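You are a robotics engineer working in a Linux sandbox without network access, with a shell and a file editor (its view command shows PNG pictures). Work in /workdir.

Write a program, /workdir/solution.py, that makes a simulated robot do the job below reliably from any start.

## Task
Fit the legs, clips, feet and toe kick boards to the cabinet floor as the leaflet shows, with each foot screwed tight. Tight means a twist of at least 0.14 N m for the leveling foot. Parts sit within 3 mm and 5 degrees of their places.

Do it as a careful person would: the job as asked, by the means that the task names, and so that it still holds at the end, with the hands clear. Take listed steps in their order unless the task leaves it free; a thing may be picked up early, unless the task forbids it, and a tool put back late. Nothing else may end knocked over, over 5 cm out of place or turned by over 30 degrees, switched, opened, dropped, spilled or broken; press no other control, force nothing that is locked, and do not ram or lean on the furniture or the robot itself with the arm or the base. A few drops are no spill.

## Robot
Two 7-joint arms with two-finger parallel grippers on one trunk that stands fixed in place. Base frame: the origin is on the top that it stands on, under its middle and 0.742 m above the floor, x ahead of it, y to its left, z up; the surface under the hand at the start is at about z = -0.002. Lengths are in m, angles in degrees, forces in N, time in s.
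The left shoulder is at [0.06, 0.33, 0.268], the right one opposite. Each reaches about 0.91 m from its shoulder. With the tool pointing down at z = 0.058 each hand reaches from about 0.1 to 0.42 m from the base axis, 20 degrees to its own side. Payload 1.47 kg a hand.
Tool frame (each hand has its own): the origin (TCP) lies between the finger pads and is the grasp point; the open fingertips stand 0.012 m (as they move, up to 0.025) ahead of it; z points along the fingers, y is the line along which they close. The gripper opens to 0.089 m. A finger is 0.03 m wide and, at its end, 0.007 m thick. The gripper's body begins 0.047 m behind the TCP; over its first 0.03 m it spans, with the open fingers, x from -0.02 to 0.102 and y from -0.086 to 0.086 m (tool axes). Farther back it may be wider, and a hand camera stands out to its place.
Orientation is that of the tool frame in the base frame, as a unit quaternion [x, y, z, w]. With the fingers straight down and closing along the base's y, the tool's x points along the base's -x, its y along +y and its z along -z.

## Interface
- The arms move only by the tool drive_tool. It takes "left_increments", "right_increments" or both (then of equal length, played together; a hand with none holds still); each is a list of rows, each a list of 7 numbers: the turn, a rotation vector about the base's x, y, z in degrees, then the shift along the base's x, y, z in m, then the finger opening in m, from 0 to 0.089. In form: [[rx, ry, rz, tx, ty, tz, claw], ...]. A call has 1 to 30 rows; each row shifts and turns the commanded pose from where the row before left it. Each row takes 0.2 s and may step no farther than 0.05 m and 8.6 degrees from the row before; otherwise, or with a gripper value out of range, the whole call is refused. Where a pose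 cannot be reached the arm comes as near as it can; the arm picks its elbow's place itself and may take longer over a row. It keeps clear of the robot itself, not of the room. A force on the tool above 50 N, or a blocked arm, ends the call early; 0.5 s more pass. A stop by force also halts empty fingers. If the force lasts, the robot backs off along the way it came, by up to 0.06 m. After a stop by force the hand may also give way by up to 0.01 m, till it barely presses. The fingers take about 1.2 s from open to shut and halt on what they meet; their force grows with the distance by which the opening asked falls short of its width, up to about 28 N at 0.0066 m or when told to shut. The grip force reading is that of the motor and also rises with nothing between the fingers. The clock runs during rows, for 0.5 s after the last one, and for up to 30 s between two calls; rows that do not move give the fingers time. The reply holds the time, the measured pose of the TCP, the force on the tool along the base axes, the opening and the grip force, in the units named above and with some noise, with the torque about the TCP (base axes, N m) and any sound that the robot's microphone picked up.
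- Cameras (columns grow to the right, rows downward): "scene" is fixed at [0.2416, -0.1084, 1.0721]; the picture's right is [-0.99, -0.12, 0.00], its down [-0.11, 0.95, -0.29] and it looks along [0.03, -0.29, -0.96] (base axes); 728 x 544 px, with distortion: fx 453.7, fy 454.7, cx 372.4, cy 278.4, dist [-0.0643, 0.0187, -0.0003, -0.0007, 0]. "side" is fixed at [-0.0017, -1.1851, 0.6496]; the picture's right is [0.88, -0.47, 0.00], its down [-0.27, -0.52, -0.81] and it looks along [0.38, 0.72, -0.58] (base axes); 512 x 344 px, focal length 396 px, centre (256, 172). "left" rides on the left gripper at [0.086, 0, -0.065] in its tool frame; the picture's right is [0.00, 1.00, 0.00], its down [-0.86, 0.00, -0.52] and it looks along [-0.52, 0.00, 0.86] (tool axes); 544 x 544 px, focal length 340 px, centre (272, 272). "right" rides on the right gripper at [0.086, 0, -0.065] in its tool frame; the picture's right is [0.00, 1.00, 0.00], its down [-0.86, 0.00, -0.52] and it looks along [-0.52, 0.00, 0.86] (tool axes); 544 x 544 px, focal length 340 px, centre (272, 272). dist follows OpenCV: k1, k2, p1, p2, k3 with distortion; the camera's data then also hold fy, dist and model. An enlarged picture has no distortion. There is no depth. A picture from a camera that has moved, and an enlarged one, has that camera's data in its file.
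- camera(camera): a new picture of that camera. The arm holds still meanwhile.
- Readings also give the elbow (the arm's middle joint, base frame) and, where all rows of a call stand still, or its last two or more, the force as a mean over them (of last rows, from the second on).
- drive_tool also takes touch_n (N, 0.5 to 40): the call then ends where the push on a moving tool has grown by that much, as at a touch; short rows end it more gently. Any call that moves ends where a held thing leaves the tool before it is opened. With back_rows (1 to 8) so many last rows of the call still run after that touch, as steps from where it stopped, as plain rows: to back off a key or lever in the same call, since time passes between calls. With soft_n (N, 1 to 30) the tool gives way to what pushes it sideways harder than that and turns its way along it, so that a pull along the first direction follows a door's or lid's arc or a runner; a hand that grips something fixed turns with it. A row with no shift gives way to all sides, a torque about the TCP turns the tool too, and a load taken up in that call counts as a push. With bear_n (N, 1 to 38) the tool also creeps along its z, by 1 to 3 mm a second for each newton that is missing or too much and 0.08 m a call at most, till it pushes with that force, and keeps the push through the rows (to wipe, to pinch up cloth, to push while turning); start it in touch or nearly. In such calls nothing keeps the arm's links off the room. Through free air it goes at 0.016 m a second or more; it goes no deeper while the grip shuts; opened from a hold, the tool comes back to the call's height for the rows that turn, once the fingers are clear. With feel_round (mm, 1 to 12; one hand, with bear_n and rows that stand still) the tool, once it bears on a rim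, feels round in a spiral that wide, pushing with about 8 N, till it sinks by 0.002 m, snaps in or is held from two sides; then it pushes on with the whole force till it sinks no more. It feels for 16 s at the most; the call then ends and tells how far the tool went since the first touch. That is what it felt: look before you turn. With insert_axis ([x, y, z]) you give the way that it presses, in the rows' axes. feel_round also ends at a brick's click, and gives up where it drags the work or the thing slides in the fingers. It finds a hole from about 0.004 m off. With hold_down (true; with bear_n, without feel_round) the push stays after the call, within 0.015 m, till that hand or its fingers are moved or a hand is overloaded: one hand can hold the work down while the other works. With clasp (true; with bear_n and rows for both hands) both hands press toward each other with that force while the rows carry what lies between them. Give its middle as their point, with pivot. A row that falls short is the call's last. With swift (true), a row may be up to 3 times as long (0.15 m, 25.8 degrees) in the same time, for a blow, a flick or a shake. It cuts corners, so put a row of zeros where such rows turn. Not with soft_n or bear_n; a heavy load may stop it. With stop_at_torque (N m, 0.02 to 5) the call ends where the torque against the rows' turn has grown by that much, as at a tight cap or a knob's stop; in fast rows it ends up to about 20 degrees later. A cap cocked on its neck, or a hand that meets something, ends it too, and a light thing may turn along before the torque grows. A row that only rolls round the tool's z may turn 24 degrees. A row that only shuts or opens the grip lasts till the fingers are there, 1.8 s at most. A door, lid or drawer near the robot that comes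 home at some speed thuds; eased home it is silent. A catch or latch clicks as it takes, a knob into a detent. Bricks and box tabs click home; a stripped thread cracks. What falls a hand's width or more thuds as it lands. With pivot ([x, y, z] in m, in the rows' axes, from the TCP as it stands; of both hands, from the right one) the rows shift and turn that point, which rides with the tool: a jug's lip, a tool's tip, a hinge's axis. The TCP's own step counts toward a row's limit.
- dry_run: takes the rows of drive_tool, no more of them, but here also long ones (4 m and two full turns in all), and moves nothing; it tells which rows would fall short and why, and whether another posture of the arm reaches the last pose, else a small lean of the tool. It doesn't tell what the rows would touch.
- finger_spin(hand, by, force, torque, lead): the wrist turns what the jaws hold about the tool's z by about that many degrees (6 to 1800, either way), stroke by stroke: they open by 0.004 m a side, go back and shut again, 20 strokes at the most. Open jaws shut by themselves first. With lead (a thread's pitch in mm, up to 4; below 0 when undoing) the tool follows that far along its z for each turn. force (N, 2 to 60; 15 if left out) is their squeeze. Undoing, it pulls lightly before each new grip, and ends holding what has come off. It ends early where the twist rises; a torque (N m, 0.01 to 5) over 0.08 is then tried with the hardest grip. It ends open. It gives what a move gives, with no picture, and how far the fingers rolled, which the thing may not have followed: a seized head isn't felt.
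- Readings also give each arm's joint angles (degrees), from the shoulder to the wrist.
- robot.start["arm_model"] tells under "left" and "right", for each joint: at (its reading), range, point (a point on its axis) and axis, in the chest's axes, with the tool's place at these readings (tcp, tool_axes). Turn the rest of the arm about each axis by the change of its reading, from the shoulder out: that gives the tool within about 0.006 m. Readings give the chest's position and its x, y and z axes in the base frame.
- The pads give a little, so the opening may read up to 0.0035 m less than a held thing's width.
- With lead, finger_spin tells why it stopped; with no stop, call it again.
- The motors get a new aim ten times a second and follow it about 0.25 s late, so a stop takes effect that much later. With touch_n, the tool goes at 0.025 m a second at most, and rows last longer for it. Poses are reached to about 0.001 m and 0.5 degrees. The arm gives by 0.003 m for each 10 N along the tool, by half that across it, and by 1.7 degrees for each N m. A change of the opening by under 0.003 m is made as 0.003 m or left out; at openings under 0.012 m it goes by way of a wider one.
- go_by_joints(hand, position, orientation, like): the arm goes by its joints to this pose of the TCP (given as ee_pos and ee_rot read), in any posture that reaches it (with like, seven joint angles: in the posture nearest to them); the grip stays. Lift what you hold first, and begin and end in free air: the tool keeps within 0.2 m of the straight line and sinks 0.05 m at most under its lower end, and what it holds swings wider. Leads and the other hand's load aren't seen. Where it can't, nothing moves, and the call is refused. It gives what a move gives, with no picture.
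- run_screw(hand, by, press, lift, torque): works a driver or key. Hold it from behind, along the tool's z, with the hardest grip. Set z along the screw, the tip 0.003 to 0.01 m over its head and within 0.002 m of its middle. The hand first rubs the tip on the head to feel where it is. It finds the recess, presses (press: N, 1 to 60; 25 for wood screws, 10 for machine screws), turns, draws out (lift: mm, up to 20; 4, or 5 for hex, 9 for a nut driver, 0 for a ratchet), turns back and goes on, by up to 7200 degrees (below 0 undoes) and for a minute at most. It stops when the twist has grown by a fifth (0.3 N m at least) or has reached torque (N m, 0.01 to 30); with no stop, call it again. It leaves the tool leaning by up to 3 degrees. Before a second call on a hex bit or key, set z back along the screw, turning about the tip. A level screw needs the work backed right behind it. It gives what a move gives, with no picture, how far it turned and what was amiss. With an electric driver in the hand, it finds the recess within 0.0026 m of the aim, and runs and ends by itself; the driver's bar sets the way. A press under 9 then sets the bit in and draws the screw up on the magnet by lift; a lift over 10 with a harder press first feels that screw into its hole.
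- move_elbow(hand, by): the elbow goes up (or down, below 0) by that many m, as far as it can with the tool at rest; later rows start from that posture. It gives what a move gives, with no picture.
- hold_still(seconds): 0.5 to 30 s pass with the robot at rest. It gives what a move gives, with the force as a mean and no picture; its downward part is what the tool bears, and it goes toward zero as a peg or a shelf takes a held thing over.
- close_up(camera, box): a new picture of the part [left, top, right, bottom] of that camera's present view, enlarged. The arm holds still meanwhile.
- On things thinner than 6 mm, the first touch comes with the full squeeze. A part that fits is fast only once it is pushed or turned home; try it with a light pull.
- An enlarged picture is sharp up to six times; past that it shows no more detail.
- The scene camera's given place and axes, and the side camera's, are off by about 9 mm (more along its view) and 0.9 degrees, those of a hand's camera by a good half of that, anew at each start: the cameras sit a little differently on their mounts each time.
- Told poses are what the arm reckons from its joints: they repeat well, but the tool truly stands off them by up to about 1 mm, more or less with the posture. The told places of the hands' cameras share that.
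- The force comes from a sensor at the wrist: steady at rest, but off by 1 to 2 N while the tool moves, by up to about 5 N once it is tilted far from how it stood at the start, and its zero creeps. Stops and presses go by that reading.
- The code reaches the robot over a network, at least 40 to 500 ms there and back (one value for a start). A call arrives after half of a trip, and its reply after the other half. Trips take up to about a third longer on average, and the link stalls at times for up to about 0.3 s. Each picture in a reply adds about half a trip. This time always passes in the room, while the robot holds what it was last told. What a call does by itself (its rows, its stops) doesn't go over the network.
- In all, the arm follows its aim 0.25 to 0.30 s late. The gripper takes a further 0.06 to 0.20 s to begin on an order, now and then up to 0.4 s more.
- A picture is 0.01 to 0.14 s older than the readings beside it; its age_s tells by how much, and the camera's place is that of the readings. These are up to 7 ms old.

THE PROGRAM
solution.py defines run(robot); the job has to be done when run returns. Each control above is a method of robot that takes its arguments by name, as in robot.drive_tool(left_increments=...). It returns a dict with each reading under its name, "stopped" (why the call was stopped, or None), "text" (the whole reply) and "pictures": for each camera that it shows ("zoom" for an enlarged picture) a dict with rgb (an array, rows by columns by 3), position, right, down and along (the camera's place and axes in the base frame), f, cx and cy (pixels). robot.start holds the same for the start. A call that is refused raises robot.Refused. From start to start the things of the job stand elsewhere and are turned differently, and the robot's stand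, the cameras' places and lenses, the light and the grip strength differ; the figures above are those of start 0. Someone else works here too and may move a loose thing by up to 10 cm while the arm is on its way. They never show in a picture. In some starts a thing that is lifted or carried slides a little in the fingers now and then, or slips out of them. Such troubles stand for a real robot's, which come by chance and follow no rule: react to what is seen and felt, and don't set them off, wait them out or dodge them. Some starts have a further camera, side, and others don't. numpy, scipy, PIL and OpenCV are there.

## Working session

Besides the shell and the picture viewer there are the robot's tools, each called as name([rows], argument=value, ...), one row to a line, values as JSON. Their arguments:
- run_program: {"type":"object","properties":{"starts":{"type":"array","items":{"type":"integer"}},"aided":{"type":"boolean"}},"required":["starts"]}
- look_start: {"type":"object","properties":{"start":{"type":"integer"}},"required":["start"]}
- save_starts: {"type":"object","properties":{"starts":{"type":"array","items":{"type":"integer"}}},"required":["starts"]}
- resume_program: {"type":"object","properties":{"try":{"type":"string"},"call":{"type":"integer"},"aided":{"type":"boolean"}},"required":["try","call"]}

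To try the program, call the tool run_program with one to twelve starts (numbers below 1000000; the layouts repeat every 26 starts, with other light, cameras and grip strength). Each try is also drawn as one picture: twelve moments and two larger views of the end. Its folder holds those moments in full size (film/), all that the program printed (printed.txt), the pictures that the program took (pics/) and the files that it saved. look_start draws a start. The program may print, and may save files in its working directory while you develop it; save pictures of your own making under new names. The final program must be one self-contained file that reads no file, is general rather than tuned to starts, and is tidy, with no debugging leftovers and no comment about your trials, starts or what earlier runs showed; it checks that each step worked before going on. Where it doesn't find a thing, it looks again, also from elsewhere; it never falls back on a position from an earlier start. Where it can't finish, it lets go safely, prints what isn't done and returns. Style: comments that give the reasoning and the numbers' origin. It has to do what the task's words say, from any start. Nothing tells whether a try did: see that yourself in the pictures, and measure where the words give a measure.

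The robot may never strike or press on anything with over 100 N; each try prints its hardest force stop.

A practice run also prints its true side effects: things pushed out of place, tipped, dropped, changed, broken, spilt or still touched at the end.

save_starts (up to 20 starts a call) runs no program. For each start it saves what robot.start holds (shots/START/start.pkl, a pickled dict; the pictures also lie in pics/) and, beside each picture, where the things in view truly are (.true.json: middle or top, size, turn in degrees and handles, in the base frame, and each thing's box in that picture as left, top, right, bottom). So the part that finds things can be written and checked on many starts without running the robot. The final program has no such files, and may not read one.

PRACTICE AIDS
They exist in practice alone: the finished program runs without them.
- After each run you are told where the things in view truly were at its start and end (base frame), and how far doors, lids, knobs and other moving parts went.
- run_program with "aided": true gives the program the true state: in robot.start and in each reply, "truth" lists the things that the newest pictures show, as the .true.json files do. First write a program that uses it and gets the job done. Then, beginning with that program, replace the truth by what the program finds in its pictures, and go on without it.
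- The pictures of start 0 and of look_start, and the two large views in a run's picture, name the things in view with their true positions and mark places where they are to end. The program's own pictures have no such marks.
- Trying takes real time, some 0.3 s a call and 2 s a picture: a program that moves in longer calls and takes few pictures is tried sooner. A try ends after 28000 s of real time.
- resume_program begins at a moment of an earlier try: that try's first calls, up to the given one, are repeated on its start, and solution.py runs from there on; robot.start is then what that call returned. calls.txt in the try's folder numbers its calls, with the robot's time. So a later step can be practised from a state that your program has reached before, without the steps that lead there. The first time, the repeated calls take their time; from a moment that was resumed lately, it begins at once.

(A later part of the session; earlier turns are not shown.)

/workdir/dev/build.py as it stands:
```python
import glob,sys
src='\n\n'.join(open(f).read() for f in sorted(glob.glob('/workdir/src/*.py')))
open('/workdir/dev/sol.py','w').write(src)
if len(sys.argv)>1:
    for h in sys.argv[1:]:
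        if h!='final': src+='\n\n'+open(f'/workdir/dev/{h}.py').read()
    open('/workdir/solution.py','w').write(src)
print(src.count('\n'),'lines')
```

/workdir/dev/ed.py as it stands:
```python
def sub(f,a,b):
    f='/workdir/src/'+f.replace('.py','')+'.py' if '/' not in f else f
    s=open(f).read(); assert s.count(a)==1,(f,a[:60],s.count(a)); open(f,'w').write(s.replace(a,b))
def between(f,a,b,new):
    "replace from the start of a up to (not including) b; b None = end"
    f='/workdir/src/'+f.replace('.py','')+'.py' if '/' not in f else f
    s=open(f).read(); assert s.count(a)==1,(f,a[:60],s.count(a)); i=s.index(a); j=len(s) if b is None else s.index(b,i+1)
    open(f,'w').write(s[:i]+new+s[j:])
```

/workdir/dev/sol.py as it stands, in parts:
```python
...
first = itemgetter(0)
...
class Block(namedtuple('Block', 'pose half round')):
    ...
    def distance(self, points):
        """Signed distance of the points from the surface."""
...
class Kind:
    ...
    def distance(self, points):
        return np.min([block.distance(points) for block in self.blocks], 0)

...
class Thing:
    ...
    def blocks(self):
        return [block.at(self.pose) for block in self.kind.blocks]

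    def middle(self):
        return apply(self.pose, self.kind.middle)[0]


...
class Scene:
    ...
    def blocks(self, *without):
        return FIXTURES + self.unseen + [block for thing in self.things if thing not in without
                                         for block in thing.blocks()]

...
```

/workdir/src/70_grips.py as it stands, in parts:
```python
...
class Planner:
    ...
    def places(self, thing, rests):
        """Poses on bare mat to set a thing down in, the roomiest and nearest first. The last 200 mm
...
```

```bash
cd /workdir && cat src/50_motion.py && sed -n 1,225p src/70_grips.py && sed -n 262,345p src/70_grips.py
```

```text
# ---------------------------------------------------------------- moving

# The least clearances. The tool reaches a pose to 1 mm and things are located to about 1 mm; the
# elbow gets only to within some degrees of the posture asked; and the robot refuses to bring a
# hand any nearer to its own links.
HAND_ROOM, ARM_ROOM, SELF_ROOM = 2.5, 15.0, 12.0
TRAVEL_ROOM = 22.0  # Extra on long moves, which cut corners.
# The arms' columns as the robot reckons them, sized from where dry_run refuses to go.
COLUMNS = [cylinder(*size, 60, y) for y in (-330, 330)
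           for size in ((116, 0, 300), (143, 34, 100), (126, 100, 160))]


def elbow_up(postures):
    """Postures with the elbow low, at the side or behind, are hard to get into and out of."""
    return (np.abs(postures[:, 2]) < 70) & (postures[:, 1] > -80)


class Mover:
    """Moves the arms clear of the things in the scene; the robot itself doesn't."""

    def __init__(self, robot, scene):
        self.robot, self.scene = robot, scene
        self.arms = [Arm('right', -1), Arm('left', 1)]
        self.busy = self.arms[0]  # The one that moved last.
        self.random = np.random.default_rng(0)
        for arm in self.arms:
            arm.read(robot.start)

    def other(self, arm):
        return self.arms[arm is self.arms[0]]

    def call(self, control, **arguments):
        try:
            reply = getattr(self.robot, control)(**arguments)
        except self.robot.Refused as refusal:
            raise Refusal(f'{control} was refused: {refusal}') from None
        for arm in self.arms if 'left_ee_pos' in reply else ():
            arm.read(reply)
        for arm in self.arms:
            if arm.held and (arm.width < arm.grip.width / 2
                             or 'left the tool' in (reply.get('stopped') or '')):
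                lost, arm.held = arm.held, None
                self.scene.things.remove(lost)
                raise Setback(f'a {lost.kind.name} slipped out of the fingers')
            if arm.held:
                arm.held.pose = arm.tool @ inv(arm.grip.tool)
        return reply

    def drive(self, arm, *ends, pace=25.0, swing=8.0, **guards):
        """Straight tool moves through these poses, `pace` mm or `swing` degrees a row at most.
        Returns whether one of the guards (options of drive_tool) ended them."""
        rows = []
        for start, end in zip((arm.tool, *ends), ends):
            step = step_to(start, end)
            count = int(max(norm(step[:3]) / pace, norm(step[3:]) / swing) - 1e-6) + 1
            rows += [np.r_[step[3:] / count, step[:3] / count / 1000, arm.opening / 1000]] * count
        for i in range(0, len(rows), 30):
            increments = {f'{arm.name}_increments': np.round(rows[i:i + 30], 6).tolist()}
            stopped = self.call('drive_tool', **increments, **guards)['stopped']
            if stopped and not guards:
                raise Setback(stopped)
            if stopped:
                return True
        return False

    def rise(self, arm, height, **options):
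        return self.drive(arm, shift(z=height) @ arm.tool, **options)

    def lift_clear(self, arm):
        """Goes straight up till the hand and its load are above all things on the table."""
        height = self.scene.table + 150 - apply(arm.tool, arm.load()[:, :3])[:, 2].min()
        if self.room(arm, arm.joints, arm.load(), self.scene.unseen) < 0:
            height = max(height, 60)
        if height > 0:
            self.rise(arm, height, pace=12)

    def roll(self, arm, angle, **options):
        """Turns the tool about the upright through it, anticlockwise from above."""
        count = int(np.ceil(abs(angle) / options['swing']))
        return self.drive(arm, *[moved(arm.tool, [0, 0, 0, 0, 0, angle * (i + 1) / count])
                                 for i in range(count)], **options)

    def fingers(self, arm, opening):
        arm.opening = opening
        self.drive(arm, arm.tool)

    def room(self, arm, postures, balls, blocks, now=False):
        """For each posture, the clearance to spare with these balls in the hand. The other arm is
        taken as it stands `now`, or else as parked."""
        frames = arm.frames(postures)
        hand = apply(frames[:, 6], balls[:, :3]), balls[:, 3]
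        other = self.other(arm)
        there = other.frames(other.joints if now else other.parked)
        other_balls = hand_balls(WIDEST)[::3]
        other_hand = apply(there[:, 6], other_balls[:, :3]), other_balls[:, 3]
        links = arm.shells(frames, range(1, 6))
        wrist, shoulder = arm.shells(frames, (4, 5)), arm.shells(frames, (0, 1))
        own = np.min([clearance(*hand, COLUMNS),
                      ball_gap(*hand, *arm.shells(frames, range(1, 5))),
                      ball_gap(*wrist, *shoulder) - SELF_ROOM,
                      ball_gap(*hand, *other.shells(there)) - FAR / 2,
                      ball_gap(*links, *other.shells(there)) - FAR,
                      ball_gap(*links, *other_hand) - FAR], 0)
        return np.min([own - SELF_ROOM, clearance(*links, blocks) - ARM_ROOM,
                       clearance(*hand, blocks) - HAND_ROOM], 0)

    def room_to(self, arm, tool):
        """The clearance to spare at the end of a straight move from where the arm is."""
        path = arm.follow(arm.joints, tool)
        if path is None:
            return -FAR
        return self.room(arm, path[-1], hand_balls(arm.width), self.scene.obstacles(arm.held))[0]

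    def gets_through(self, arm, posture, tools, balls, blocks):
        """Through how many of these poses straight moves get the tool, from this posture."""
        postures = [posture]
        for tool in tools:
            path = arm.follow(postures[-1], tool)
            if path is None:
                break
            postures.append(path[-1])
        room = self.room(arm, postures, balls, blocks)
        return int(np.argmin(np.r_[room[1:] >= min(room[0], 0), False]))

    def reach(self, arm, poses, balls, blocks):
        """A joint path for a straight move from the first pose to the last, and the clearance that
        it has to spare; or None. It is worked out backward, since the end is the tight part."""
        postures = arm.postures(poses[-1])
        postures = postures[elbow_up(postures)]
        # With joints 3 and 5 near zero the elbow is highest and the wrist far from its stops.
        strain = (np.abs(postures) @ [0.05, 0, 0.3, 0, 0.1, 0, 0]
                  + np.maximum(np.abs(postures[:, [3, 6]]) - [172, 150], 0) @ [3, 1])
        for batch in np.array_split(np.argsort(strain), len(strain) // 50 + 1):
            room = self.room(arm, postures[batch], balls, blocks) if len(batch) else batch
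            order = np.argsort(strain[batch] - 2 * np.minimum(room, TRAVEL_ROOM))
            for posture in postures[batch[order[room[order] >= 0]]][:20:4]:
                path = arm.follow(posture, poses[0])
                spare = -1 if path is None else self.room(arm, path, balls, blocks).min()
                if (spare >= 0 and elbow_up(path).all()
                        and all(np.abs(path[-1] - each).max() > 15 for each in arm.refused)):
                    return path[::-1], spare
        return None

    def waypoints(self, arm, goal):
        """Random postures through which the way to `goal` may lead, all with the tool downward:
        some with the hand just above the straight line, and many with it higher up."""
        nodes = arm.joints + self.random.choice([0, 0.5, 1], (240, 1)) * (goal - arm.joints)
        nodes += (self.random.normal([0, -15, 0, -25, 0, 35, 0], [20, 20, 10, 25, 20, 25, 40],
                                     nodes.shape) * self.random.uniform(0.2, 1.2, (240, 1)))
        nodes = list(np.clip(nodes, LOWEST + 10, HIGHEST - 10))
        between = np.linspace(arm.joints, goal, 120)
        tools = arm.frames(between)[:, 6]
        tools[:, :3, 3] = self.random.normal(np.linspace(*tools[[0, -1], :3, 3], 120) + [0, 0, 40],
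                                             [70, 70, 25])
        for near, tool in zip(between, tools) if arm.held else ():
            postures = arm.postures(tool)
            nodes += list(postures[np.argsort(norm(postures - near, axis=1))[:1]])
        return np.array(nodes)[arm.frames(nodes)[:, 6, 2, 2] < -0.5]

    def route(self, arm, goal, straight):
        """The postures to pass on the way to `goal`: none if it may go `straight` and can, else the
        shortest clear chain of waypoints."""
        start, balls = arm.joints, arm.load()
        tools = arm.frames([start, goal])[:, 6]
        lowest = apply(tools, balls[:, :3])[..., 2].min()
        blocks = self.scene.skyline(arm.held, top=lowest - TRAVEL_ROOM)
        room = functools.partial(self.room, arm, balls=balls, blocks=blocks, now=True)
        ends = room([start, goal])

        def clear(a, b):
            way = np.linspace(a, b, int(np.abs(b - a).max() / 3) + 2)
            # A tight end is left gradually: a quarter mm more for each degree away from it.
            needed = [spare - 3 + np.abs(way - end).max(1) / 4
                      for end, spare in zip((start, goal), ends)]
            return (room(way) >= np.minimum(np.min(needed, 0), TRAVEL_ROOM)).all()

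        if straight and clear(start, goal):
            return [goal]
        nodes = self.waypoints(arm, goal)
        nodes = np.vstack([start, goal, nodes[room(nodes) > min(TRAVEL_ROOM, ends.min() + 10)]])
        # A stop on the way takes as long as 40 degrees of travel. A part is carried low, so that
        # it doesn't bounce far if it slips: each mm of extra height counts as a degree.
        costs = np.abs(nodes[:, None] - nodes).max(2) + 40
        if arm.held:
            costs += np.maximum(arm.frames(nodes)[:, 6, 2, 3] - tools[:, 2, 3].max(), 0)
        costs[0, 1] = costs[1, 0] = np.inf
        checked = set()
        while len(checked) < 400:
            before = dijkstra(costs, indices=1, return_predecessors=True)[1]
            chain = [0]
            while chain[-1] > 1 or len(chain) == 1:
                chain.append(before[chain[-1]])
            if chain[-1] < 0:
                break
            for a, b in zip(chain, chain[1:]):
                if (a, b) not in checked:
                    checked.add((a, b))
                    if not clear(nodes[a], nodes[b]):
                        costs[a, b] = costs[b, a] = np.inf
                        break
            else:
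                return list(nodes[chain[1:]])
        return None

    def swing_through(self, arm, stops):
        """Goes by the joints through these postures; False if the robot refuses one."""
        while stops:
            tools = arm.frames(np.linspace(arm.joints, stops[0], 9))[:, 6]
            way = tools[:, :3, 3]
            # go_by_joints takes another way if the tool strays 200 mm or sags 50 mm on this one,
            # and it carries nothing while a joint turns by much more than half a turn.
            strays = norm(np.cross(way - way[0], unit(way[-1] - way[0])), axis=1).max()
            if (strays > 150 or way[:, 2].min() < way[[0, -1], 2].min() - 35
                    or np.abs(stops[0] - arm.joints).max() > 180):
                stops.insert(0, (arm.joints + stops[0]) / 2)
                continue
            try:
                reply = self.call(
                    'go_by_joints', hand=arm.name, position=(way[-1] / 1000).tolist(),
                    orientation=Rotation.from_matrix(tools[-1, :3, :3]).as_quat().tolist(),
                    like=(stops.pop(0) * arm.signs).tolist())
            except Refusal:
                return False
            if reply['stopped']:
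                raise Setback(reply['stopped'])
        return True

    def travel(self, arm, goal):
        """Brings an arm to a posture, with whatever its hand holds. An idle arm makes way."""
        if goal is not arm.parked and not self.other(arm).held:
            self.park(self.other(arm))
        self.busy = arm
        for attempt in range(6):
            stops = self.route(arm, goal, straight=not attempt)
            if stops and self.swing_through(arm, stops):
                self.call('hold_still', seconds=0.5)  # The arm is not quite at rest yet.
                return
        arm.refused.append(goal)
        raise Refusal(f'the {arm.name} arm has no clear way')

    def park(self, arm):
        if apart(arm.tool, arm.frames(arm.parked)[0, 6]) > 20:
            self.travel(arm, arm.parked)
# ---------------------------------------------------------------- choosing grips

GAPE = 16.0  # The fingers come down this much wider than the thing.
HOVER = shift(z=8)  # From this high over the table, a thing is set down by feel.
BACK_OFF = shift(z=-90)  # Along the tool: the way in and out when a board changes hands.


class Grip(namedtuple('Grip', 'tool width fits')):
    """The tool's pose in a thing's frame and the width between the pads. A grip that `fits` is
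    good for fitting the thing, the others only for bringing it where it is easier to take."""

    excess = 2.0  # The fingers may halt this much wider than they should.

    def opening(self):
        return min(self.width + GAPE, WIDEST) if self.width else 0

    def balls(self):
        return np.vstack([hand_balls(self.width), hand_balls(self.opening())])

    def clear_of(self, kind):
        """Whether only the pads touch the thing."""
        balls = hand_balls(self.width)
        return (kind.distance(apply(self.tool, balls[:, :3])) > balls[:, 3] - 1).all()

    def on(self, pose, back=0.0):
        """The tool's pose at a thing that lies like this, or so far back on the way there."""
        return shift(z=back) @ pose @ self.tool

    def passes(self, kind, pose):
        """Whether the open fingers come down past a thing. They have to point within 60 degrees of
        straight down and close within 25 of level; a round thing has a side where it is level."""
        _, slant, upward = pose[2] @ self.tool[:, :3]
        if upward > -0.5 or abs(slant) > (0.14 if kind is FOOT else 0.42):
            return False
        return abs(slant) < 0.14 or self.misses(kind, pose)

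    def misses(self, kind, pose):
        balls = hand_balls(self.opening())
        way = apply(np.array([self.on(pose, back) for back in range(0, 40, 5)]), balls[:, :3])
        return clearance(way, balls[:, 3], Thing(kind, pose).blocks()).min() > 1


class EdgeGrip(Grip):
    """A grip on the raised edge of a fallen board: the hand comes along its fingers. To keep clear
    of the table it is up to 25 degrees steeper than the board, which lines up as it is lifted."""

    excess = 12.0

    def on(self, pose, back=0.0):
        tool, pads = pose @ self.tool, fingertip(self.width) - 8
        steeper = np.clip(45 + np.degrees(np.arcsin(np.clip(tool[2, 2], -1, 1))), 0, 25)
        return tool @ shift(z=pads) @ turn('x', steeper * np.sign(tool[2, 1])) @ shift(z=-pads - back)

    def passes(self, kind, pose):
        return self.on(pose)[2, 2] < -0.4 and self.misses(kind, pose)


def grip_at(point, yaw, lean, beyond, width, fits, aside=0):
    """A grip with the fingertips `beyond` a point of the thing and `aside` from it."""
    return Grip(shift(*point) @ down(yaw, lean) @ shift(aside, 0, beyond - fingertip(width)),
                width, fits)


def clip_grips():
    """A leaning finger stays back so far that its corner, 15 mm off its middle, is 2.4 mm above
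    the table. Only pads beside the middle of the square can push a clip down without cocking it."""
    spans = (0, 0, 40.2), (10.4, 90, 60.9), (EYE, 0, 15.6)  # Across, lengthwise, and by the eye.
    for (x, yaw, width), aside, lean, side in itertools.product(
            spans, both(0, 10, 18), both(0, 15, 25, 35, 45), (0, 180)):
        beyond = (4.6 - 15 * abs(np.sin(np.radians(lean)))) / np.cos(np.radians(lean))
        # The pad's low corner has to lie well on the side face; on the round eye it has to reach
        # 4 mm to both sides of the middle, or the eye is squeezed out.
        off = abs(aside - 0.3 * lean)
        point = apply(shift(x, 0, 7) @ turn('z', yaw + side), np.array([aside, 0, 0]))[0]
        grip = grip_at(point, yaw + side, lean, beyond, width, not x and off < 5)
        if off <= (10 if x else 18) and grip.clear_of(CLIP):
            yield grip


def endwise_grips(height, half, sides):
    """Grips on the two ends of a thing that lies on one of these sides, `half` from its axis."""
    return [Grip(shift(z=height / 2) @ turn('z', side) @ turn('x', 90)
                 @ grip_at((0, 0, half - 15), yaw, lean, 0, height, False).tool, height, False)
            for side in sides for yaw in (0, 180) for lean in both(0, 20, 40)]


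def bracket_grips():
    """A board that lies flat is too wide for the fingers, but its 10 mm brackets are not. The tool
    comes at several slopes to the board's face, and stays 2 mm off it."""
    for slope, x, side in itertools.product((90, 65, 115, 135), (-90, 90), (1, -1)):
        grip = grip_at((x, 8, 39), 90 * side, -slope * side, 0, 10, False,
                       15 * side * np.sign(90 - slope))
        if grip.clear_of(BOARD):
            yield grip


def edge_grips():
    """On a board's top edge and on its bottom edge, where the pins begin 21 mm up."""
    upturned = shift(z=90) @ turn('y', 180)
    for top, depth, x, yaw in itertools.product((True, False), (20, 14),
                                                both(0, 40, 70, 95, 115), (0, 180)):
        tool = grip_at((x, 0, 90), yaw, 0, depth, 12, top).tool
        yield EdgeGrip(tool if top else upturned @ tool, 12, top)


# The handiest come first. Leaning grips get at things close to an arm's foot and at things that
# lie on their side.
GRIPS = {
    LEG: [grip_at((0, 0, 74), 0, lean, 24, 30, True) for lean in both(0, 20, 35, 50)]
    + [grip_at((0, 0, 58), 0, lean, beyond, 30, True) for beyond in (1.5, -4) for lean in both(45)]
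    + [grip_at((0, 0, 42.5 + z), 0, lean, -2, 30, False)
       for z in both(0, 20, 38) for lean in both(90, 70, 110, 50, 130)]
    + endwise_grips(85, 15, [0])
    + [grip_at((-5 * side, 0, 75), 0, lean * side, 0, 30, False, -15 * side)  # By a corner.
       for lean in (45, 20) for side in (1, -1)],
    CLIP: list(clip_grips()) + endwise_grips(14, 20, [0, 90, 180]),
    FOOT: [grip_at((0, 0, 29), 0, lean, 4.5, 43.8, True, aside)
           for aside in both(0, 7) for lean in both(0, 15, 30)]
    + [grip_at((0, 0, 29), 0, 0, 1, 43.8, True)]
    + [grip_at((0, 0, 29), 0, lean, beyond, 43.8, False, aside)  # Deep, so the rim can't roll out.
       for beyond in (12, 8, 4.5) for aside in both(0, 7) for lean in both(51, 70, 90, 105)]
    + [grip_at((0, 0, 8), 0, lean, 2, 14.6, False) for lean in both(135, 122, 148, 165) + [180]]
    + endwise_grips(35, 12, [0]),
    BOARD: [grip_at((x, 0, 85), yaw, lean, 24, 12, True)
            for x in both(0, 25, 50, 75, 100) for lean in (0, 15, -15, 30) for yaw in (0, 180)]
    + list(bracket_grips()) + list(edge_grips()),
    FLOOR: [grip_at(place[:3, 3] + [0, 0, 9], yaw, 0, 5, 42, False)
            for place in SOCKETS[:2] for yaw in (0, 90, 180, 270)]}

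# How the tool gets to a thing: the thing's pose (one of those that look alike), the posture high
# above it, that at the grip, and how far apart the two are.
Approach = namedtuple('Approach', 'pose high low rise')
Plan = namedtuple('Plan', 'thing arm grip goal')


class Planner:
    def __init__(self, scene, mover):
        self.scene, self.mover = scene, mover

    def approaches(self, arm, thing, pose, grip):
        """The ways to a thing at this pose, those with most room for the hand first."""
        poses = pose @ turn('z', np.arange(0, 360, 360 / thing.kind.spins))
        poses = np.array([pose for pose in poses if grip.passes(thing.kind, pose)])
        if not len(poses):
            return
        balls = grip.balls()
        centres = apply(np.array([grip.on(pose) for pose in poses]), balls[:, :3])
        room = clearance(centres, balls[:, 3], self.scene.blocks(thing))
        roomiest = np.argsort(-np.minimum(room, 20) - clearance(centres, balls[:, 3], COLUMNS) / 4)
        obstacles = self.scene.obstacles(thing)
        for pose in poses[roomiest[room[roomiest] >= HAND_ROOM]]:
            for rise in 140, 90:  # The first lifts a thing over all others.
                found = self.mover.reach(arm, [grip.on(pose, rise), grip.on(pose)], balls, obstacles)
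                if found:
                    yield Approach(pose, found[0][0], found[0][-1], rise)
                    break

    def stroke(self, arm, foot, posture):
        """How many degrees the tool can turn a foot clockwise from this posture."""
        tool = arm.frames(posture)[0, 6]
        tools = [moved(tool, [0, 0, 0, 0, 0, -angle]) for angle in range(10, 330, 10)]
        return 10 * self.mover.gets_through(arm, posture, tools, GRIPS[FOOT][0].balls(),
                                            self.scene.obstacles(foot))

    def approach(self, arm, thing, pose, grip):
        """The best way down; to a foot on its thread, the one that leaves the longest stroke."""
        ways = self.approaches(arm, thing, pose, grip)
        if thing.kind is FOOT and thing.seat is not None:
            return max(ways, key=lambda way: self.stroke(arm, thing, way.low), default=None)
        return next(ways, None)

    def over(self, seat):
        """Just above a seat, so that the parts that form it are no obstacle to the fingertips."""
        return shift(z=3) @ self.scene.floor.pose @ seat

    def takes(self, thing, pose, grips):
        """The arms and grips with which a thing can be taken."""
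        arms = sorted(self.mover.arms, key=lambda arm: max(
            norm(arm.shoulder - each[:3, 3]) for each in (pose, self.scene.floor.pose)))
        pairs = sorted(((arm, grip) for grip in grips for arm in arms),
                       key=lambda pair: thing.tries.count((pair[0], id(pair[1]))) // 2)
        return ((arm, grip) for arm, grip in pairs if self.approach(arm, thing, pose, grip))

    def can_take(self, thing, pose):
        return any(self.takes(thing, pose, GRIPS[thing.kind]))

    def regrip(self, thing):
        """A plan for gripping a part in its seat. A foot is screwed by rolling the tool, so it has
        to be held along its axis, if possible by an arm that has room for a quarter turn."""
        if thing.kind is FOOT:
            takes = sorted(self.takes(thing, thing.pose, GRIPS[FOOT][:1]), key=lambda take: -min(
                self.stroke(take[0], thing, self.approach(take[0], thing, thing.pose, take[1]).low),
                90))
        else:
            takes = self.takes(thing, thing.pose, [grip for grip in GRIPS[thing.kind] if grip.fits])
        return next((Plan(thing, arm, grip, thing.seat) for arm, grip in takes), None)

    def direct(self, thing, pose=None):
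        """A plan that brings a thing from its pose, or this one, straight to a free seat."""
        pose = thing.pose if pose is None else pose
        for arm, grip in self.takes(thing, pose, [each for each in GRIPS[thing.kind] if each.fits]):
            # Each arm leaves the other one the seats that are nearest to it.
            other = self.mover.other(arm).shoulder
            for seat in sorted(self.scene.free_seats(thing.kind),
                               key=lambda seat: -norm(self.over(seat)[:3, 3] - other)):
                if self.approach(arm, thing, self.over(seat), grip):
                    return Plan(thing, arm, grip, seat)
        return None

    def meeting(self, thing, giver, hold):
        """How a board that is held like this can change hands, midway between the arms and high
        above the work: the other hand's grip on its top edge, and each arm's way in."""
        arms, balls = (giver, self.mover.other(giver)), hand_balls(WIDEST / 2)
        poses = [shift(330, 0, z) @ turn('z', yaw) @ turn('x', roll) @ shift(*-BOARD.middle)
                 for z in (250, 340, 400) for yaw in (0, 180) for roll in range(0, 360, 15)]
        options = [(grip, np.array([pose @ hold.tool, pose @ grip.tool]))
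                   for pose in poses for grip in GRIPS[BOARD][:2]]
        for grip, tools in sorted(options, key=lambda option: option[1][:, 2, 2].max().round(2)):
            a, b = apply(tools, balls[:, :3])[:, None]
            # Each hand points across from its own side.
            if (all(tool[1, 2] * arm.side < 0 for arm, tool in zip(arms, tools))
                    and ball_gap(a, balls[:, 3], b, balls[:, 3]) > TRAVEL_ROOM):
                found = [self.mover.reach(arm, [tool @ BACK_OFF, tool], balls,
                                          self.scene.skyline(thing)) for arm, tool in zip(arms, tools)]
                if all(found):
                return goal
        raise Setback(f'there is no place to put a {thing.kind.name} down')

    def detour(self, thing, suits=lambda goal: True):
        """A plan that sets a thing down where it can be fitted from; failing that, more upright;
        failing that, in a roomy place that allows other grips."""
        takes = list(itertools.islice(self.takes(thing, thing.pose, GRIPS[thing.kind]), 6))
        fallback = None
        for goal in filter(suits, self.places(thing, thing.kind.layings)) if takes else ():
            for arm, grip in takes:
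                if self.approach(arm, thing, goal, grip):
                    if self.direct(thing, goal):
                        return Plan(thing, arm, grip, goal)
                    gain = goal[2, 2] - thing.pose[2, 2]  # The most upright ways come first.
                    if gain > 0.3 or (gain > -0.3 and apart(goal, thing.pose) > 100):
                        fallback = fallback or Plan(thing, arm, grip, goal)
                    break
        return fallback

    def clearing(self, thing):
        """A plan that moves another loose part away, if that keeps the hand from this one."""
        def far_off(other, pose):
            return min(block.at(pose).distance(thing.middle()) for block in other.kind.blocks) > 150

        for other in (other for kind in SEATS for other in self.scene.loose(kind)):
            if other is not thing and not far_off(other, other.pose):
                with self.scene.supposing([each for each in self.scene.things if each is not other]):
                    helps = self.can_take(thing, thing.pose) or self.towing(thing)
                plan = helps and self.detour(other, functools.partial(far_off, other))
                if plan:
                    return plan
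        return None

    def towing(self, thing):
        """A plan that drags a lying part under the shut fingertips to where they can get round it."""
        if self.can_take(thing, thing.pose):
            return None
        skin = apply(thing.pose, thing.kind.skin)
        top = shift(*skin[skin[:, 2] > skin[:, 2].max() - 3].mean(0)[:2], skin[:, 2].max() + 3)
        grips = [Grip(inv(thing.pose) @ top @ down(yaw, lean)
                      @ shift(15 * np.sign(lean), 0, -fingertip(0)), 0, False)
                 for lean in both(0, 20, 40) for yaw in range(0, 360, 30)]
        takes = list(itertools.islice(self.takes(thing, thing.pose, grips), 12))
        ways = list(turn('z', np.arange(0, 360, 15))[:, :3, 0]) if takes else []
        for far in range(15, 180, 15):
            # It may brush other things by a few mm: they only steer it.
            ways = [way for way in ways
                    if self.scene.gap(thing, shift(*far * way[:2], 3) @ thing.pose) > -3]
            for way in ways:
                goal = shift(*far * way) @ thing.pose
                if self.can_take(thing, goal) and self.can_take(thing, shift(*-10 * way) @ goal):
                    for arm, grip in takes:
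                        if all(self.approach(arm, thing, shift(*-back * way) @ goal, grip)
                               for back in range(0, far, 20)):
                            return Plan(thing, arm, grip, goal)
        return None

    def hemmed_in(self, thing):
        """Whether a part could no longer be taken once the legs stand in their sockets."""
        fitted = [Thing(kind, self.over(seat)) for kind in (LEG, CLIP, FOOT) for seat in SEATS[kind]]
        with self.scene.supposing(self.scene.things + fitted):
            return not self.can_take(thing, thing.pose)

    def roomier_floor(self):
        """A plan that slides the cabinet floor away from an arm's foot, or None if it has room.
        The hand can turn freely only from 165 mm off an arm's axis; 40 mm is still in place."""
        floor = self.scene.floor
        seats = np.array([seat[:3, 3] for seat in SEATS[LEG] + SEATS[BOARD]])

        def cramp(pose):
            nearest = min(norm(apply(pose, seats)[:, :2] - arm.shoulder[:2], axis=1).min()
                          for arm in self.mover.arms)
            return max(165 - nearest, 0) + apart(pose, floor.pose) / 10

        goals = [shift(*way * far) @ floor.pose for far in range(10, 41, 5)
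                 for way in turn('z', np.arange(0, 360, 15))[:, :3, 0]]
        for goal in sorted(goals, key=cramp):
            if cramp(goal) > cramp(floor.pose) - 3:
                return None
            if self.scene.gap(floor, goal) > min(self.scene.gap(floor, floor.pose), 5):
                for arm, grip in self.takes(floor, floor.pose, GRIPS[FLOOR]):
                    if self.approach(arm, floor, goal, grip):
                        return Plan(floor, arm, grip, goal)
        return None
```

```bash
cd /workdir && cat > /tmp/e.py <<'E'
from ed import *
between('70_grips','    def places(self, thing, rests):','        spots, most =','''    def places(self, thing, rests):
        """Poses on bare mat to set a thing down in, the roomiest and nearest first. The mat's two
        ends come last: a part that slips there can bounce off the table."""
        scene = self.scene
        points, beyond = scene.mat[scene.mat[:, 3] > 50, :3], scene.mat[scene.mat[:, 3] <= 10, :3]
        room = np.min([block.distance(points) for block in scene.blocks(thing)]
                      + [norm(points[:, :2] - arm.shoulder[:2], axis=1) - 130
                         for arm in self.mover.arms], 0)
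        y = points[:, 1]
        away = sum(norm(points - each.middle(), axis=1) for each in (thing, scene.floor))
        away += 5 * np.maximum(150 - np.minimum(y - y.min(), y.max() - y), 0)
''')
E
PYTHONPATH=dev python3 /tmp/e.py && python3 dev/build.py h_log h_drop; cp -r src bak/src_047; cat src/40_vision.py
```

```text
2396 lines
# ---------------------------------------------------------------- seeing

# Colours as ranges of log(red / green), log(blue / green) and log(green), less the green mat's:
# that takes out the light and the camera's cast. Read from pictures of each material.
COLOURS = {'mat': ((-0.10, -0.05, -1.0), (0.05, 0.03, 0.4)),
           'wood': ((0.18, -0.45, -0.8), (0.50, -0.07, 0.8)),
           'gold': ((0.20, -1.20, -0.8), (0.60, -0.45, 1.5)),
           'black': ((0.13, 0.03, -3.0), (0.25, 0.14, 0.15)),
           'grey': ((0.11, 0.06, -0.1), (0.22, 0.14, 0.5)),
           'white': ((0.12, -0.02, 0.35), (0.25, 0.17, 1.2)),
           'paper': ((0.12, -0.02, 0.1), (0.23, 0.17, 1.2))}
COLOUR_FADE = np.float32([0.06, 0.05, 0.3])  # Beyond its range a colour fades out over this.
ABOVE = np.array([0, 0, 3000.0])
CORNERS = np.array(list(itertools.product((-1, 1), repeat=3)))


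def tones(rgb):
    red, green, blue = cv2.split(np.log(cv2.GaussianBlur(np.float32(rgb), (0, 0), 0.9) + 4))
    # Near the top of the scale (log 259 = 5.55) things are brighter than they read.
    return np.dstack([red - green, blue - green, green + 2 * np.maximum(green - 5.4, 0)])


def faint(brightness):
    """The step in grey levels that counts as half an edge; the grain makes a third of it."""
    return 3 + 0.065 * brightness


def sample(image, pixels):
    """The image at these sub-pixel places (a 2D array of them)."""
    return cv2.remap(image, np.float32(pixels), None, cv2.INTER_LINEAR,
                     borderMode=cv2.BORDER_REPLICATE)


def told_pose(picture):
    pose = shift(*1000 * np.array(picture['position']))
    axes = np.array([picture['right'], picture['down'], picture['along']]).T
    pose[:3, :3] = Rotation.from_matrix(axes).as_matrix()
    return pose


class Camera:
    """A hand's camera: where it is said to sit, how far it is off that, and how it shows the mat."""

    def __init__(self, picture, tool):
        self.mount = inv(tool) @ told_pose(picture)
        self.error = np.eye(4)
        self.mats = []

    def mat_tone(self, tone):
        """The cast stays the same, but the exposure changes from picture to picture."""
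        tone = tone[::4, ::4]
        green = (tone[..., 0] + tone[..., 1] < -0.18) & (tone[..., 0] < -0.06)
        if green.mean() > 0.15 or not self.mats:
            self.mats.append(np.median(tone[green], 0))
        return np.float32([*np.median(self.mats, 0)[:2], self.mats[-1][2]])


class View:
    """A picture, with the robot's own parts (balls) marked in it."""

    def __init__(self, picture, camera, balls):
        self.camera, self.told = camera, told_pose(picture)
        # The told centre counts from the picture's corner, OpenCV from its first pixel's middle.
        self.f, self.centre = picture['f'], np.array([picture['cx'], picture['cy']]) - 0.5
        self.shape = picture['rgb'].shape[1::-1]
        tone = tones(picture['rgb'])
        self.tone = tone - camera.mat_tone(tone)
        # Grey parts can be just as bright as the mat, so hue gets more weight than brightness.
        mix = np.float32([[0.33, 0.33, 0.33], [1.5, -1.5, 0], [0, -0.8, 0.8]])
        self.image = cv2.GaussianBlur(np.float32(picture['rgb']), (0, 0), 0.7) @ mix.T
        self.balls = balls
        self.mark_robot()

    def mark_robot(self):
        self.robot_depth = np.full(self.tone.shape[:2], 1e4, np.float32)
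        pixels, depths = self.project(self.balls[:, :3])
        for i in np.argsort(-depths):
            radius = 1.15 * self.balls[i, 3]
            if depths[i] > 2 * radius and np.abs(pixels[i]).max() < 5000:
                cv2.circle(self.robot_depth, tuple(map(int, pixels[i])),
                           int(radius * self.f / depths[i]), float(depths[i]), -1)

    def pose(self):
        return self.told @ self.camera.error

    def project(self, points):
        pose = self.pose()
        local = (points - pose[:3, 3]) @ pose[:3, :3]
        return local[..., :2] / np.maximum(local[..., 2:], 1) * self.f + self.centre, local[..., 2]

    def sees(self, points, blocks=()):
        """Which points are in the picture and hidden neither by the robot nor by these blocks."""
        pixels, depths = self.project(points)
        seen = ((pixels > 4) & (pixels < np.subtract(self.shape, 5))).all(1) & (depths > 20)
        if seen.any():
            seen &= depths < sample(self.robot_depth, pixels[None].round())[0]
            eye, middle = self.pose()[:3, 3], points.mean(0)
            line, spread = unit(middle - eye), norm(points - middle, axis=1).max()
            for block in blocks:
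                off = block.pose[:3, 3] - eye
                if norm(off - off @ line * line) < spread + norm(block.half):
                    seen &= ~block.hides(points, eye, -0.5)
        return seen

    def brightness(self, points):
        return sample(self.tone, self.project(points)[0])[..., 2]

    def likeness(self, colour, pixels=None):
        """From 0 to 1, how well the picture has this colour: all over, or at these places."""
        tone = self.tone if pixels is None else sample(self.tone, pixels)
        low, high = np.float32(COLOURS[colour])
        beyond = np.maximum(low - tone, tone - high) / COLOUR_FADE
        return np.clip(1 - np.maximum(np.maximum(beyond[..., 0], beyond[..., 1]), beyond[..., 2]),
                       0, 1)

    def outline(self, kind, pose, blocks):
        if not self.sees(apply(pose, kind.skin[::7])).any():
            return (), ()
        points, across = kind.outline(pose, self.pose()[:3, 3])
        seen = self.sees(points, blocks)
        return points[seen], across[seen]

    def marks(self, kind, colour, pose, blocks):
        """How well each of a thing's marks of one colour has it, of those that show."""
        points = kind.tops(colour, pose, self.pose()[:3, 3])
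        points = points[self.sees(points, blocks)]
        return self.likeness(colour, self.project(points[None])[0])[0] if len(points) else ()

    def evidence(self, kind, known, table):
        """For the coarse search, a small picture and the matrix that projects into it. It holds
        the kind's colour, the heading of level edges (as cosine and sine of twice the angle) and
        a weight, which is 0 on the robot and on what the known things account for."""
        like = self.likeness(kind.colour)
        alike, unlike = np.zeros((2, *like.shape), np.uint8)
        for thing in known:
            for block, colour in zip(thing.blocks(), thing.kind.colours):
                pixels, depths = self.project(apply(block.pose, block.half * CORNERS))
                if depths.min() > 10 and block.pose[2, 3] > table:
                    cv2.fillConvexPoly(alike if colour in (kind.colour, 'paper') else unlike,
                                       cv2.convexHull(np.int32(pixels)), 1)
        unlike[cv2.dilate(like, np.ones((7, 7))) > 0.5] = 0  # A part may lie on top of those.
        weight = (self.robot_depth > 5000) & (cv2.dilate(alike | unlike, np.ones((3, 3))) == 0)
        pose = self.pose()
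        size = min(int(self.shape[0] * (pose[2, 3] - table) / self.f * 2 / kind.grain), 544)
        scale = size / self.shape[0]
        image, like, weight = (cv2.resize(np.float32(each), None, fx=scale, fy=scale,
                                          interpolation=cv2.INTER_AREA)
                               for each in (self.image, like, weight))
        f, (cx, cy) = self.f * scale, (self.centre + 0.5) * scale - 0.5
        v, u = np.indices(like.shape, np.float32)[..., None]
        du, dv = cv2.Sobel(image, -1, 1, 0) / 4, cv2.Sobel(image, -1, 0, 1) / 4
        right, down, along = np.complex64(pose[0, :3] + 1j * pose[1, :3])
        edge = ((du * right + dv * down - (du * (u - cx) + dv * (v - cy)) / f * along) ** 2).sum(2)
        edge /= np.abs(edge) + faint(image[..., 0]) ** 2
        return (np.float32(np.dstack([like, edge.real, edge.imag, weight > 0]) * weight[..., None]),
                np.array([[f, 0, cx], [0, f, cy], [0, 0, 1]]) @ inv(pose)[:3])

    def find_edges(self, points, across, colour, reach):
        """For each point: how far across (mm) the picture's edge is, how clear it is (0 to 1)
        and how large a pixel is there. Near edges with the thing's colour inside are preferred."""
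        pixel = self.project(points)[1] / self.f
        reach = np.maximum(reach, 2.5 * pixel)
        count = int(np.clip(np.median(reach / pixel), 5, 30))
        steps = np.arange(-count - 1, count + 2) / count
        offsets = steps * reach[:, None]
        pixels = self.project(points[:, None] + offsets[..., None] * across[:, None])[0]
        # The contrast over two pixels, averaged along the edge to quieten the grain.
        way = unit(pixels[:, -1:] - pixels[:, :1])
        side = 2 * way[..., ::-1] * [1, -1]
        span = way * np.maximum(reach / count / pixel, 1)[:, None, None]
        contrast = norm(sum(sample(self.image, pixels + k * side + span)
                            - sample(self.image, pixels + k * side - span)
                            for k in (-1, 0, 1)), axis=2) / 3
        before, here, after = contrast[:, :-2], contrast[:, 1:-1], contrast[:, 2:]
        weak = faint(sample(self.image, pixels[:, 1:-1])[..., 0])
        clear = (here >= before) * (here > after) * here ** 2 / (here ** 2 + weak ** 2)
        inside = self.likeness(colour, pixels[:, 1:-1] - 1.5 * span)
        pick = (clear * (0.5 + inside) * np.exp(-1.5 * steps[1:-1] ** 2)).argmax(1)
        pick = np.arange(len(points)), pick
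        peak = (before - after)[pick] / (2 * (before + after - 2 * here)[pick] - 1e-6)
        return offsets[:, 1:-1][pick] + np.clip(peak, -1, 1) * reach / count, clear[pick], pixel


def bare(points, views):
    """At which of these points two or more views show the mat."""
    return sum(view.likeness('mat', view.project(points[None])[0])[0] * view.sees(points)
               for view in views) > 1.5


def levers(frame, points, across):
    """How far each point goes across its edge for a unit step in each of a frame's six ways."""
    points, across = (points - frame[:3, 3]) @ frame[:3, :3], across @ frame[:3, :3]
    return np.c_[across, np.radians(np.cross(points, across))]


def fit(kind, pose, views, blocks, play, reaches, frame=None, cameras=()):
    """Moves a thing till its edges lie on those in the views (Gauss-Newton), and returns its pose.

    play: how far off it may be in the six ways of `frame` (by default level, at its middle).
    reaches: how far to look for edges in each round.  cameras: their errors are fitted too.
    """
    frame = shift(*Thing(kind, pose).middle()) if frame is None else frame
    # The task gives a hand camera's error as about 5 mm and 0.5 degrees.
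    firmness = np.concatenate([play, *[(4, 4, 4, 0.5, 0.5, 0.5)] * len(cameras)]) ** -2.0
    state = np.concatenate([np.zeros(6), *[step_to(np.eye(4), each.error) for each in cameras]])
    in_frame = inv(frame) @ pose
    for reach in reaches:
        rows, misses, weights, scales = [], [], [], []
        for view in views:
            points, across = view.outline(kind, pose, blocks)
            if len(points) < 8:
                continue
            miss, clear, pixel = view.find_edges(points, across, kind.colour, reach)
            rows.append(np.hstack([levers(frame, points, across),
                                   *[-levers(view.pose(), points, across) * (each is view.camera)
                                     for each in cameras]]))
            misses.append(miss)
            # An edge is found to about a pixel, and the shapes are right to about 0.3 mm.
            weights.append(clear / (pixel ** 2 + 0.3 ** 2))
            scales.append(np.maximum(reach / 3, 0.7 * pixel))
        if not rows:
            break
        rows = np.vstack(rows)
        misses, weights, scales = map(np.concatenate, (misses, weights, scales))
        step = np.zeros(len(state))
        for width in (3, 1.5, 1, 1):  # Edges that disagree with the rest count less and less.
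            weighted = rows.T * weights / (1 + ((misses - rows @ step) / scales / width) ** 2) ** 2
            step = np.linalg.solve(weighted @ rows + np.diag(firmness),
                                   weighted @ misses - firmness * state)
        state += step
        pose = frame @ moved(np.eye(4), state[:6]) @ in_frame
        for camera, error in zip(cameras, state[6:].reshape(-1, 6)):
            camera.error = moved(np.eye(4), error)
    return pose


def edge_match(kind, pose, views, blocks, rough=False, doubt=10.0):
    """From 0 to 1, how much of the thing's outline the views show in place. A few points prove
    nothing, so `doubt` misses are added."""
    slack = kind.grain * (0.75 if rough else 0.25)
    # Edges are summed by their heading (on the table, or in the one picture), so that one long line
    # doesn't pass for a whole outline.
    axes = (views[0].pose() if len(views) == 1 else np.eye(3))[:3, :2]
    found, wanted = np.zeros((2, 2)), doubt / 2 * np.eye(2)
    for view in views:
        points, across = view.outline(kind, pose, blocks)
        if len(points) >= 8:
            miss, clear, pixel = view.find_edges(points, across, kind.colour, 2 * slack)
            hits = clear * np.exp(-0.5 * (miss / np.maximum(pixel, slack)) ** 2)
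            across = across @ axes
            found += across.T * hits @ across
            wanted += across.T @ across
    return np.sqrt(abs(det(found)) / det(wanted))


def match(kind, pose, views, blocks, rough=False):
    """From 0 to 1, how well the views show the thing there: edges in place, and colour right."""
    views = [view for view in views if view.sees(apply(pose, kind.skin[::7])).any()]
    marks = [each for view in views for each in view.marks(kind, kind.colour, pose, blocks)]
    return edge_match(kind, pose, views, blocks, rough) * np.mean(marks or [0])


def guesses(kind, views, known, table, area, rests):
    """For each of these ways for a thing to lie, its likeliest poses in an area (two corners).

    The views are laid over each other on level planes. On the plane through a real edge or top
    face they agree, and there the thing's outline is tried at each place and heading.
    """
    grain = kind.grain
    rim = int(kind.size * 0.75 / grain) + 2
    low = np.array(area[0]) - rim * grain
    nx, ny = (np.subtract(area[1], area[0]) / grain).astype(int) + 1
    evidence = [view.evidence(kind, known, table) for view in views if rests]

    @functools.cache
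    def plane(level):
        grid = np.array([[grain, 0, low[0]], [0, grain, low[1]],
                         [0, 0, table + level * grain], [0, 0, 1]])
        *sums, weight = cv2.split(sum(
            cv2.warpPerspective(image, lens @ grid, (nx + 2 * rim, ny + 2 * rim),
                                flags=cv2.INTER_LINEAR | cv2.WARP_INVERSE_MAP)
            for image, lens in evidence))
        return np.array(sums) / (weight + 0.5)

    def at(points):
        for i, j, level in np.round(points / grain).astype(int) + [rim, rim, 0]:
            yield plane(level)[:, j:j + ny, i:i + nx]

    for rest in rests:
        points, across = kind.outline(rest, ABOVE)
        tops = kind.tops(kind.colour, rest, ABOVE)[:24]
        some = np.random.default_rng(0).permutation(len(points))[:70]
        period = 360 / kind.spins if abs(rest[2, 2]) > 0.99 else 360
        best, best_yaw = np.zeros((2, ny, nx), np.float32)
        for yaw in np.arange(0, period, np.degrees(3 * grain / kind.size)):
            spin = turn('z', yaw)
            angles = np.float32(2 * (np.arctan2(across[some, 1], across[some, 0]) + np.radians(yaw)))
            edges = sum(cell[1] * np.cos(angle) + cell[2] * np.sin(angle)
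                        for cell, angle in zip(at(apply(spin, points[some])), angles)) / len(some)
            score = edges * sum(cell[0] for cell in at(apply(spin, tops))) / len(tops)
            best_yaw[score > best] = yaw
            best = np.maximum(best, score)
        peaks = np.argwhere((best == cv2.dilate(best, np.ones((7, 7)))) & (best > 0.04))
        yield [shift(area[0][0] + i * grain, area[0][1] + j * grain, table)
               @ turn('z', float(best_yaw[j, i])) @ rest
               for j, i in peaks[np.argsort(-best[tuple(peaks.T)])[:80]]]
```

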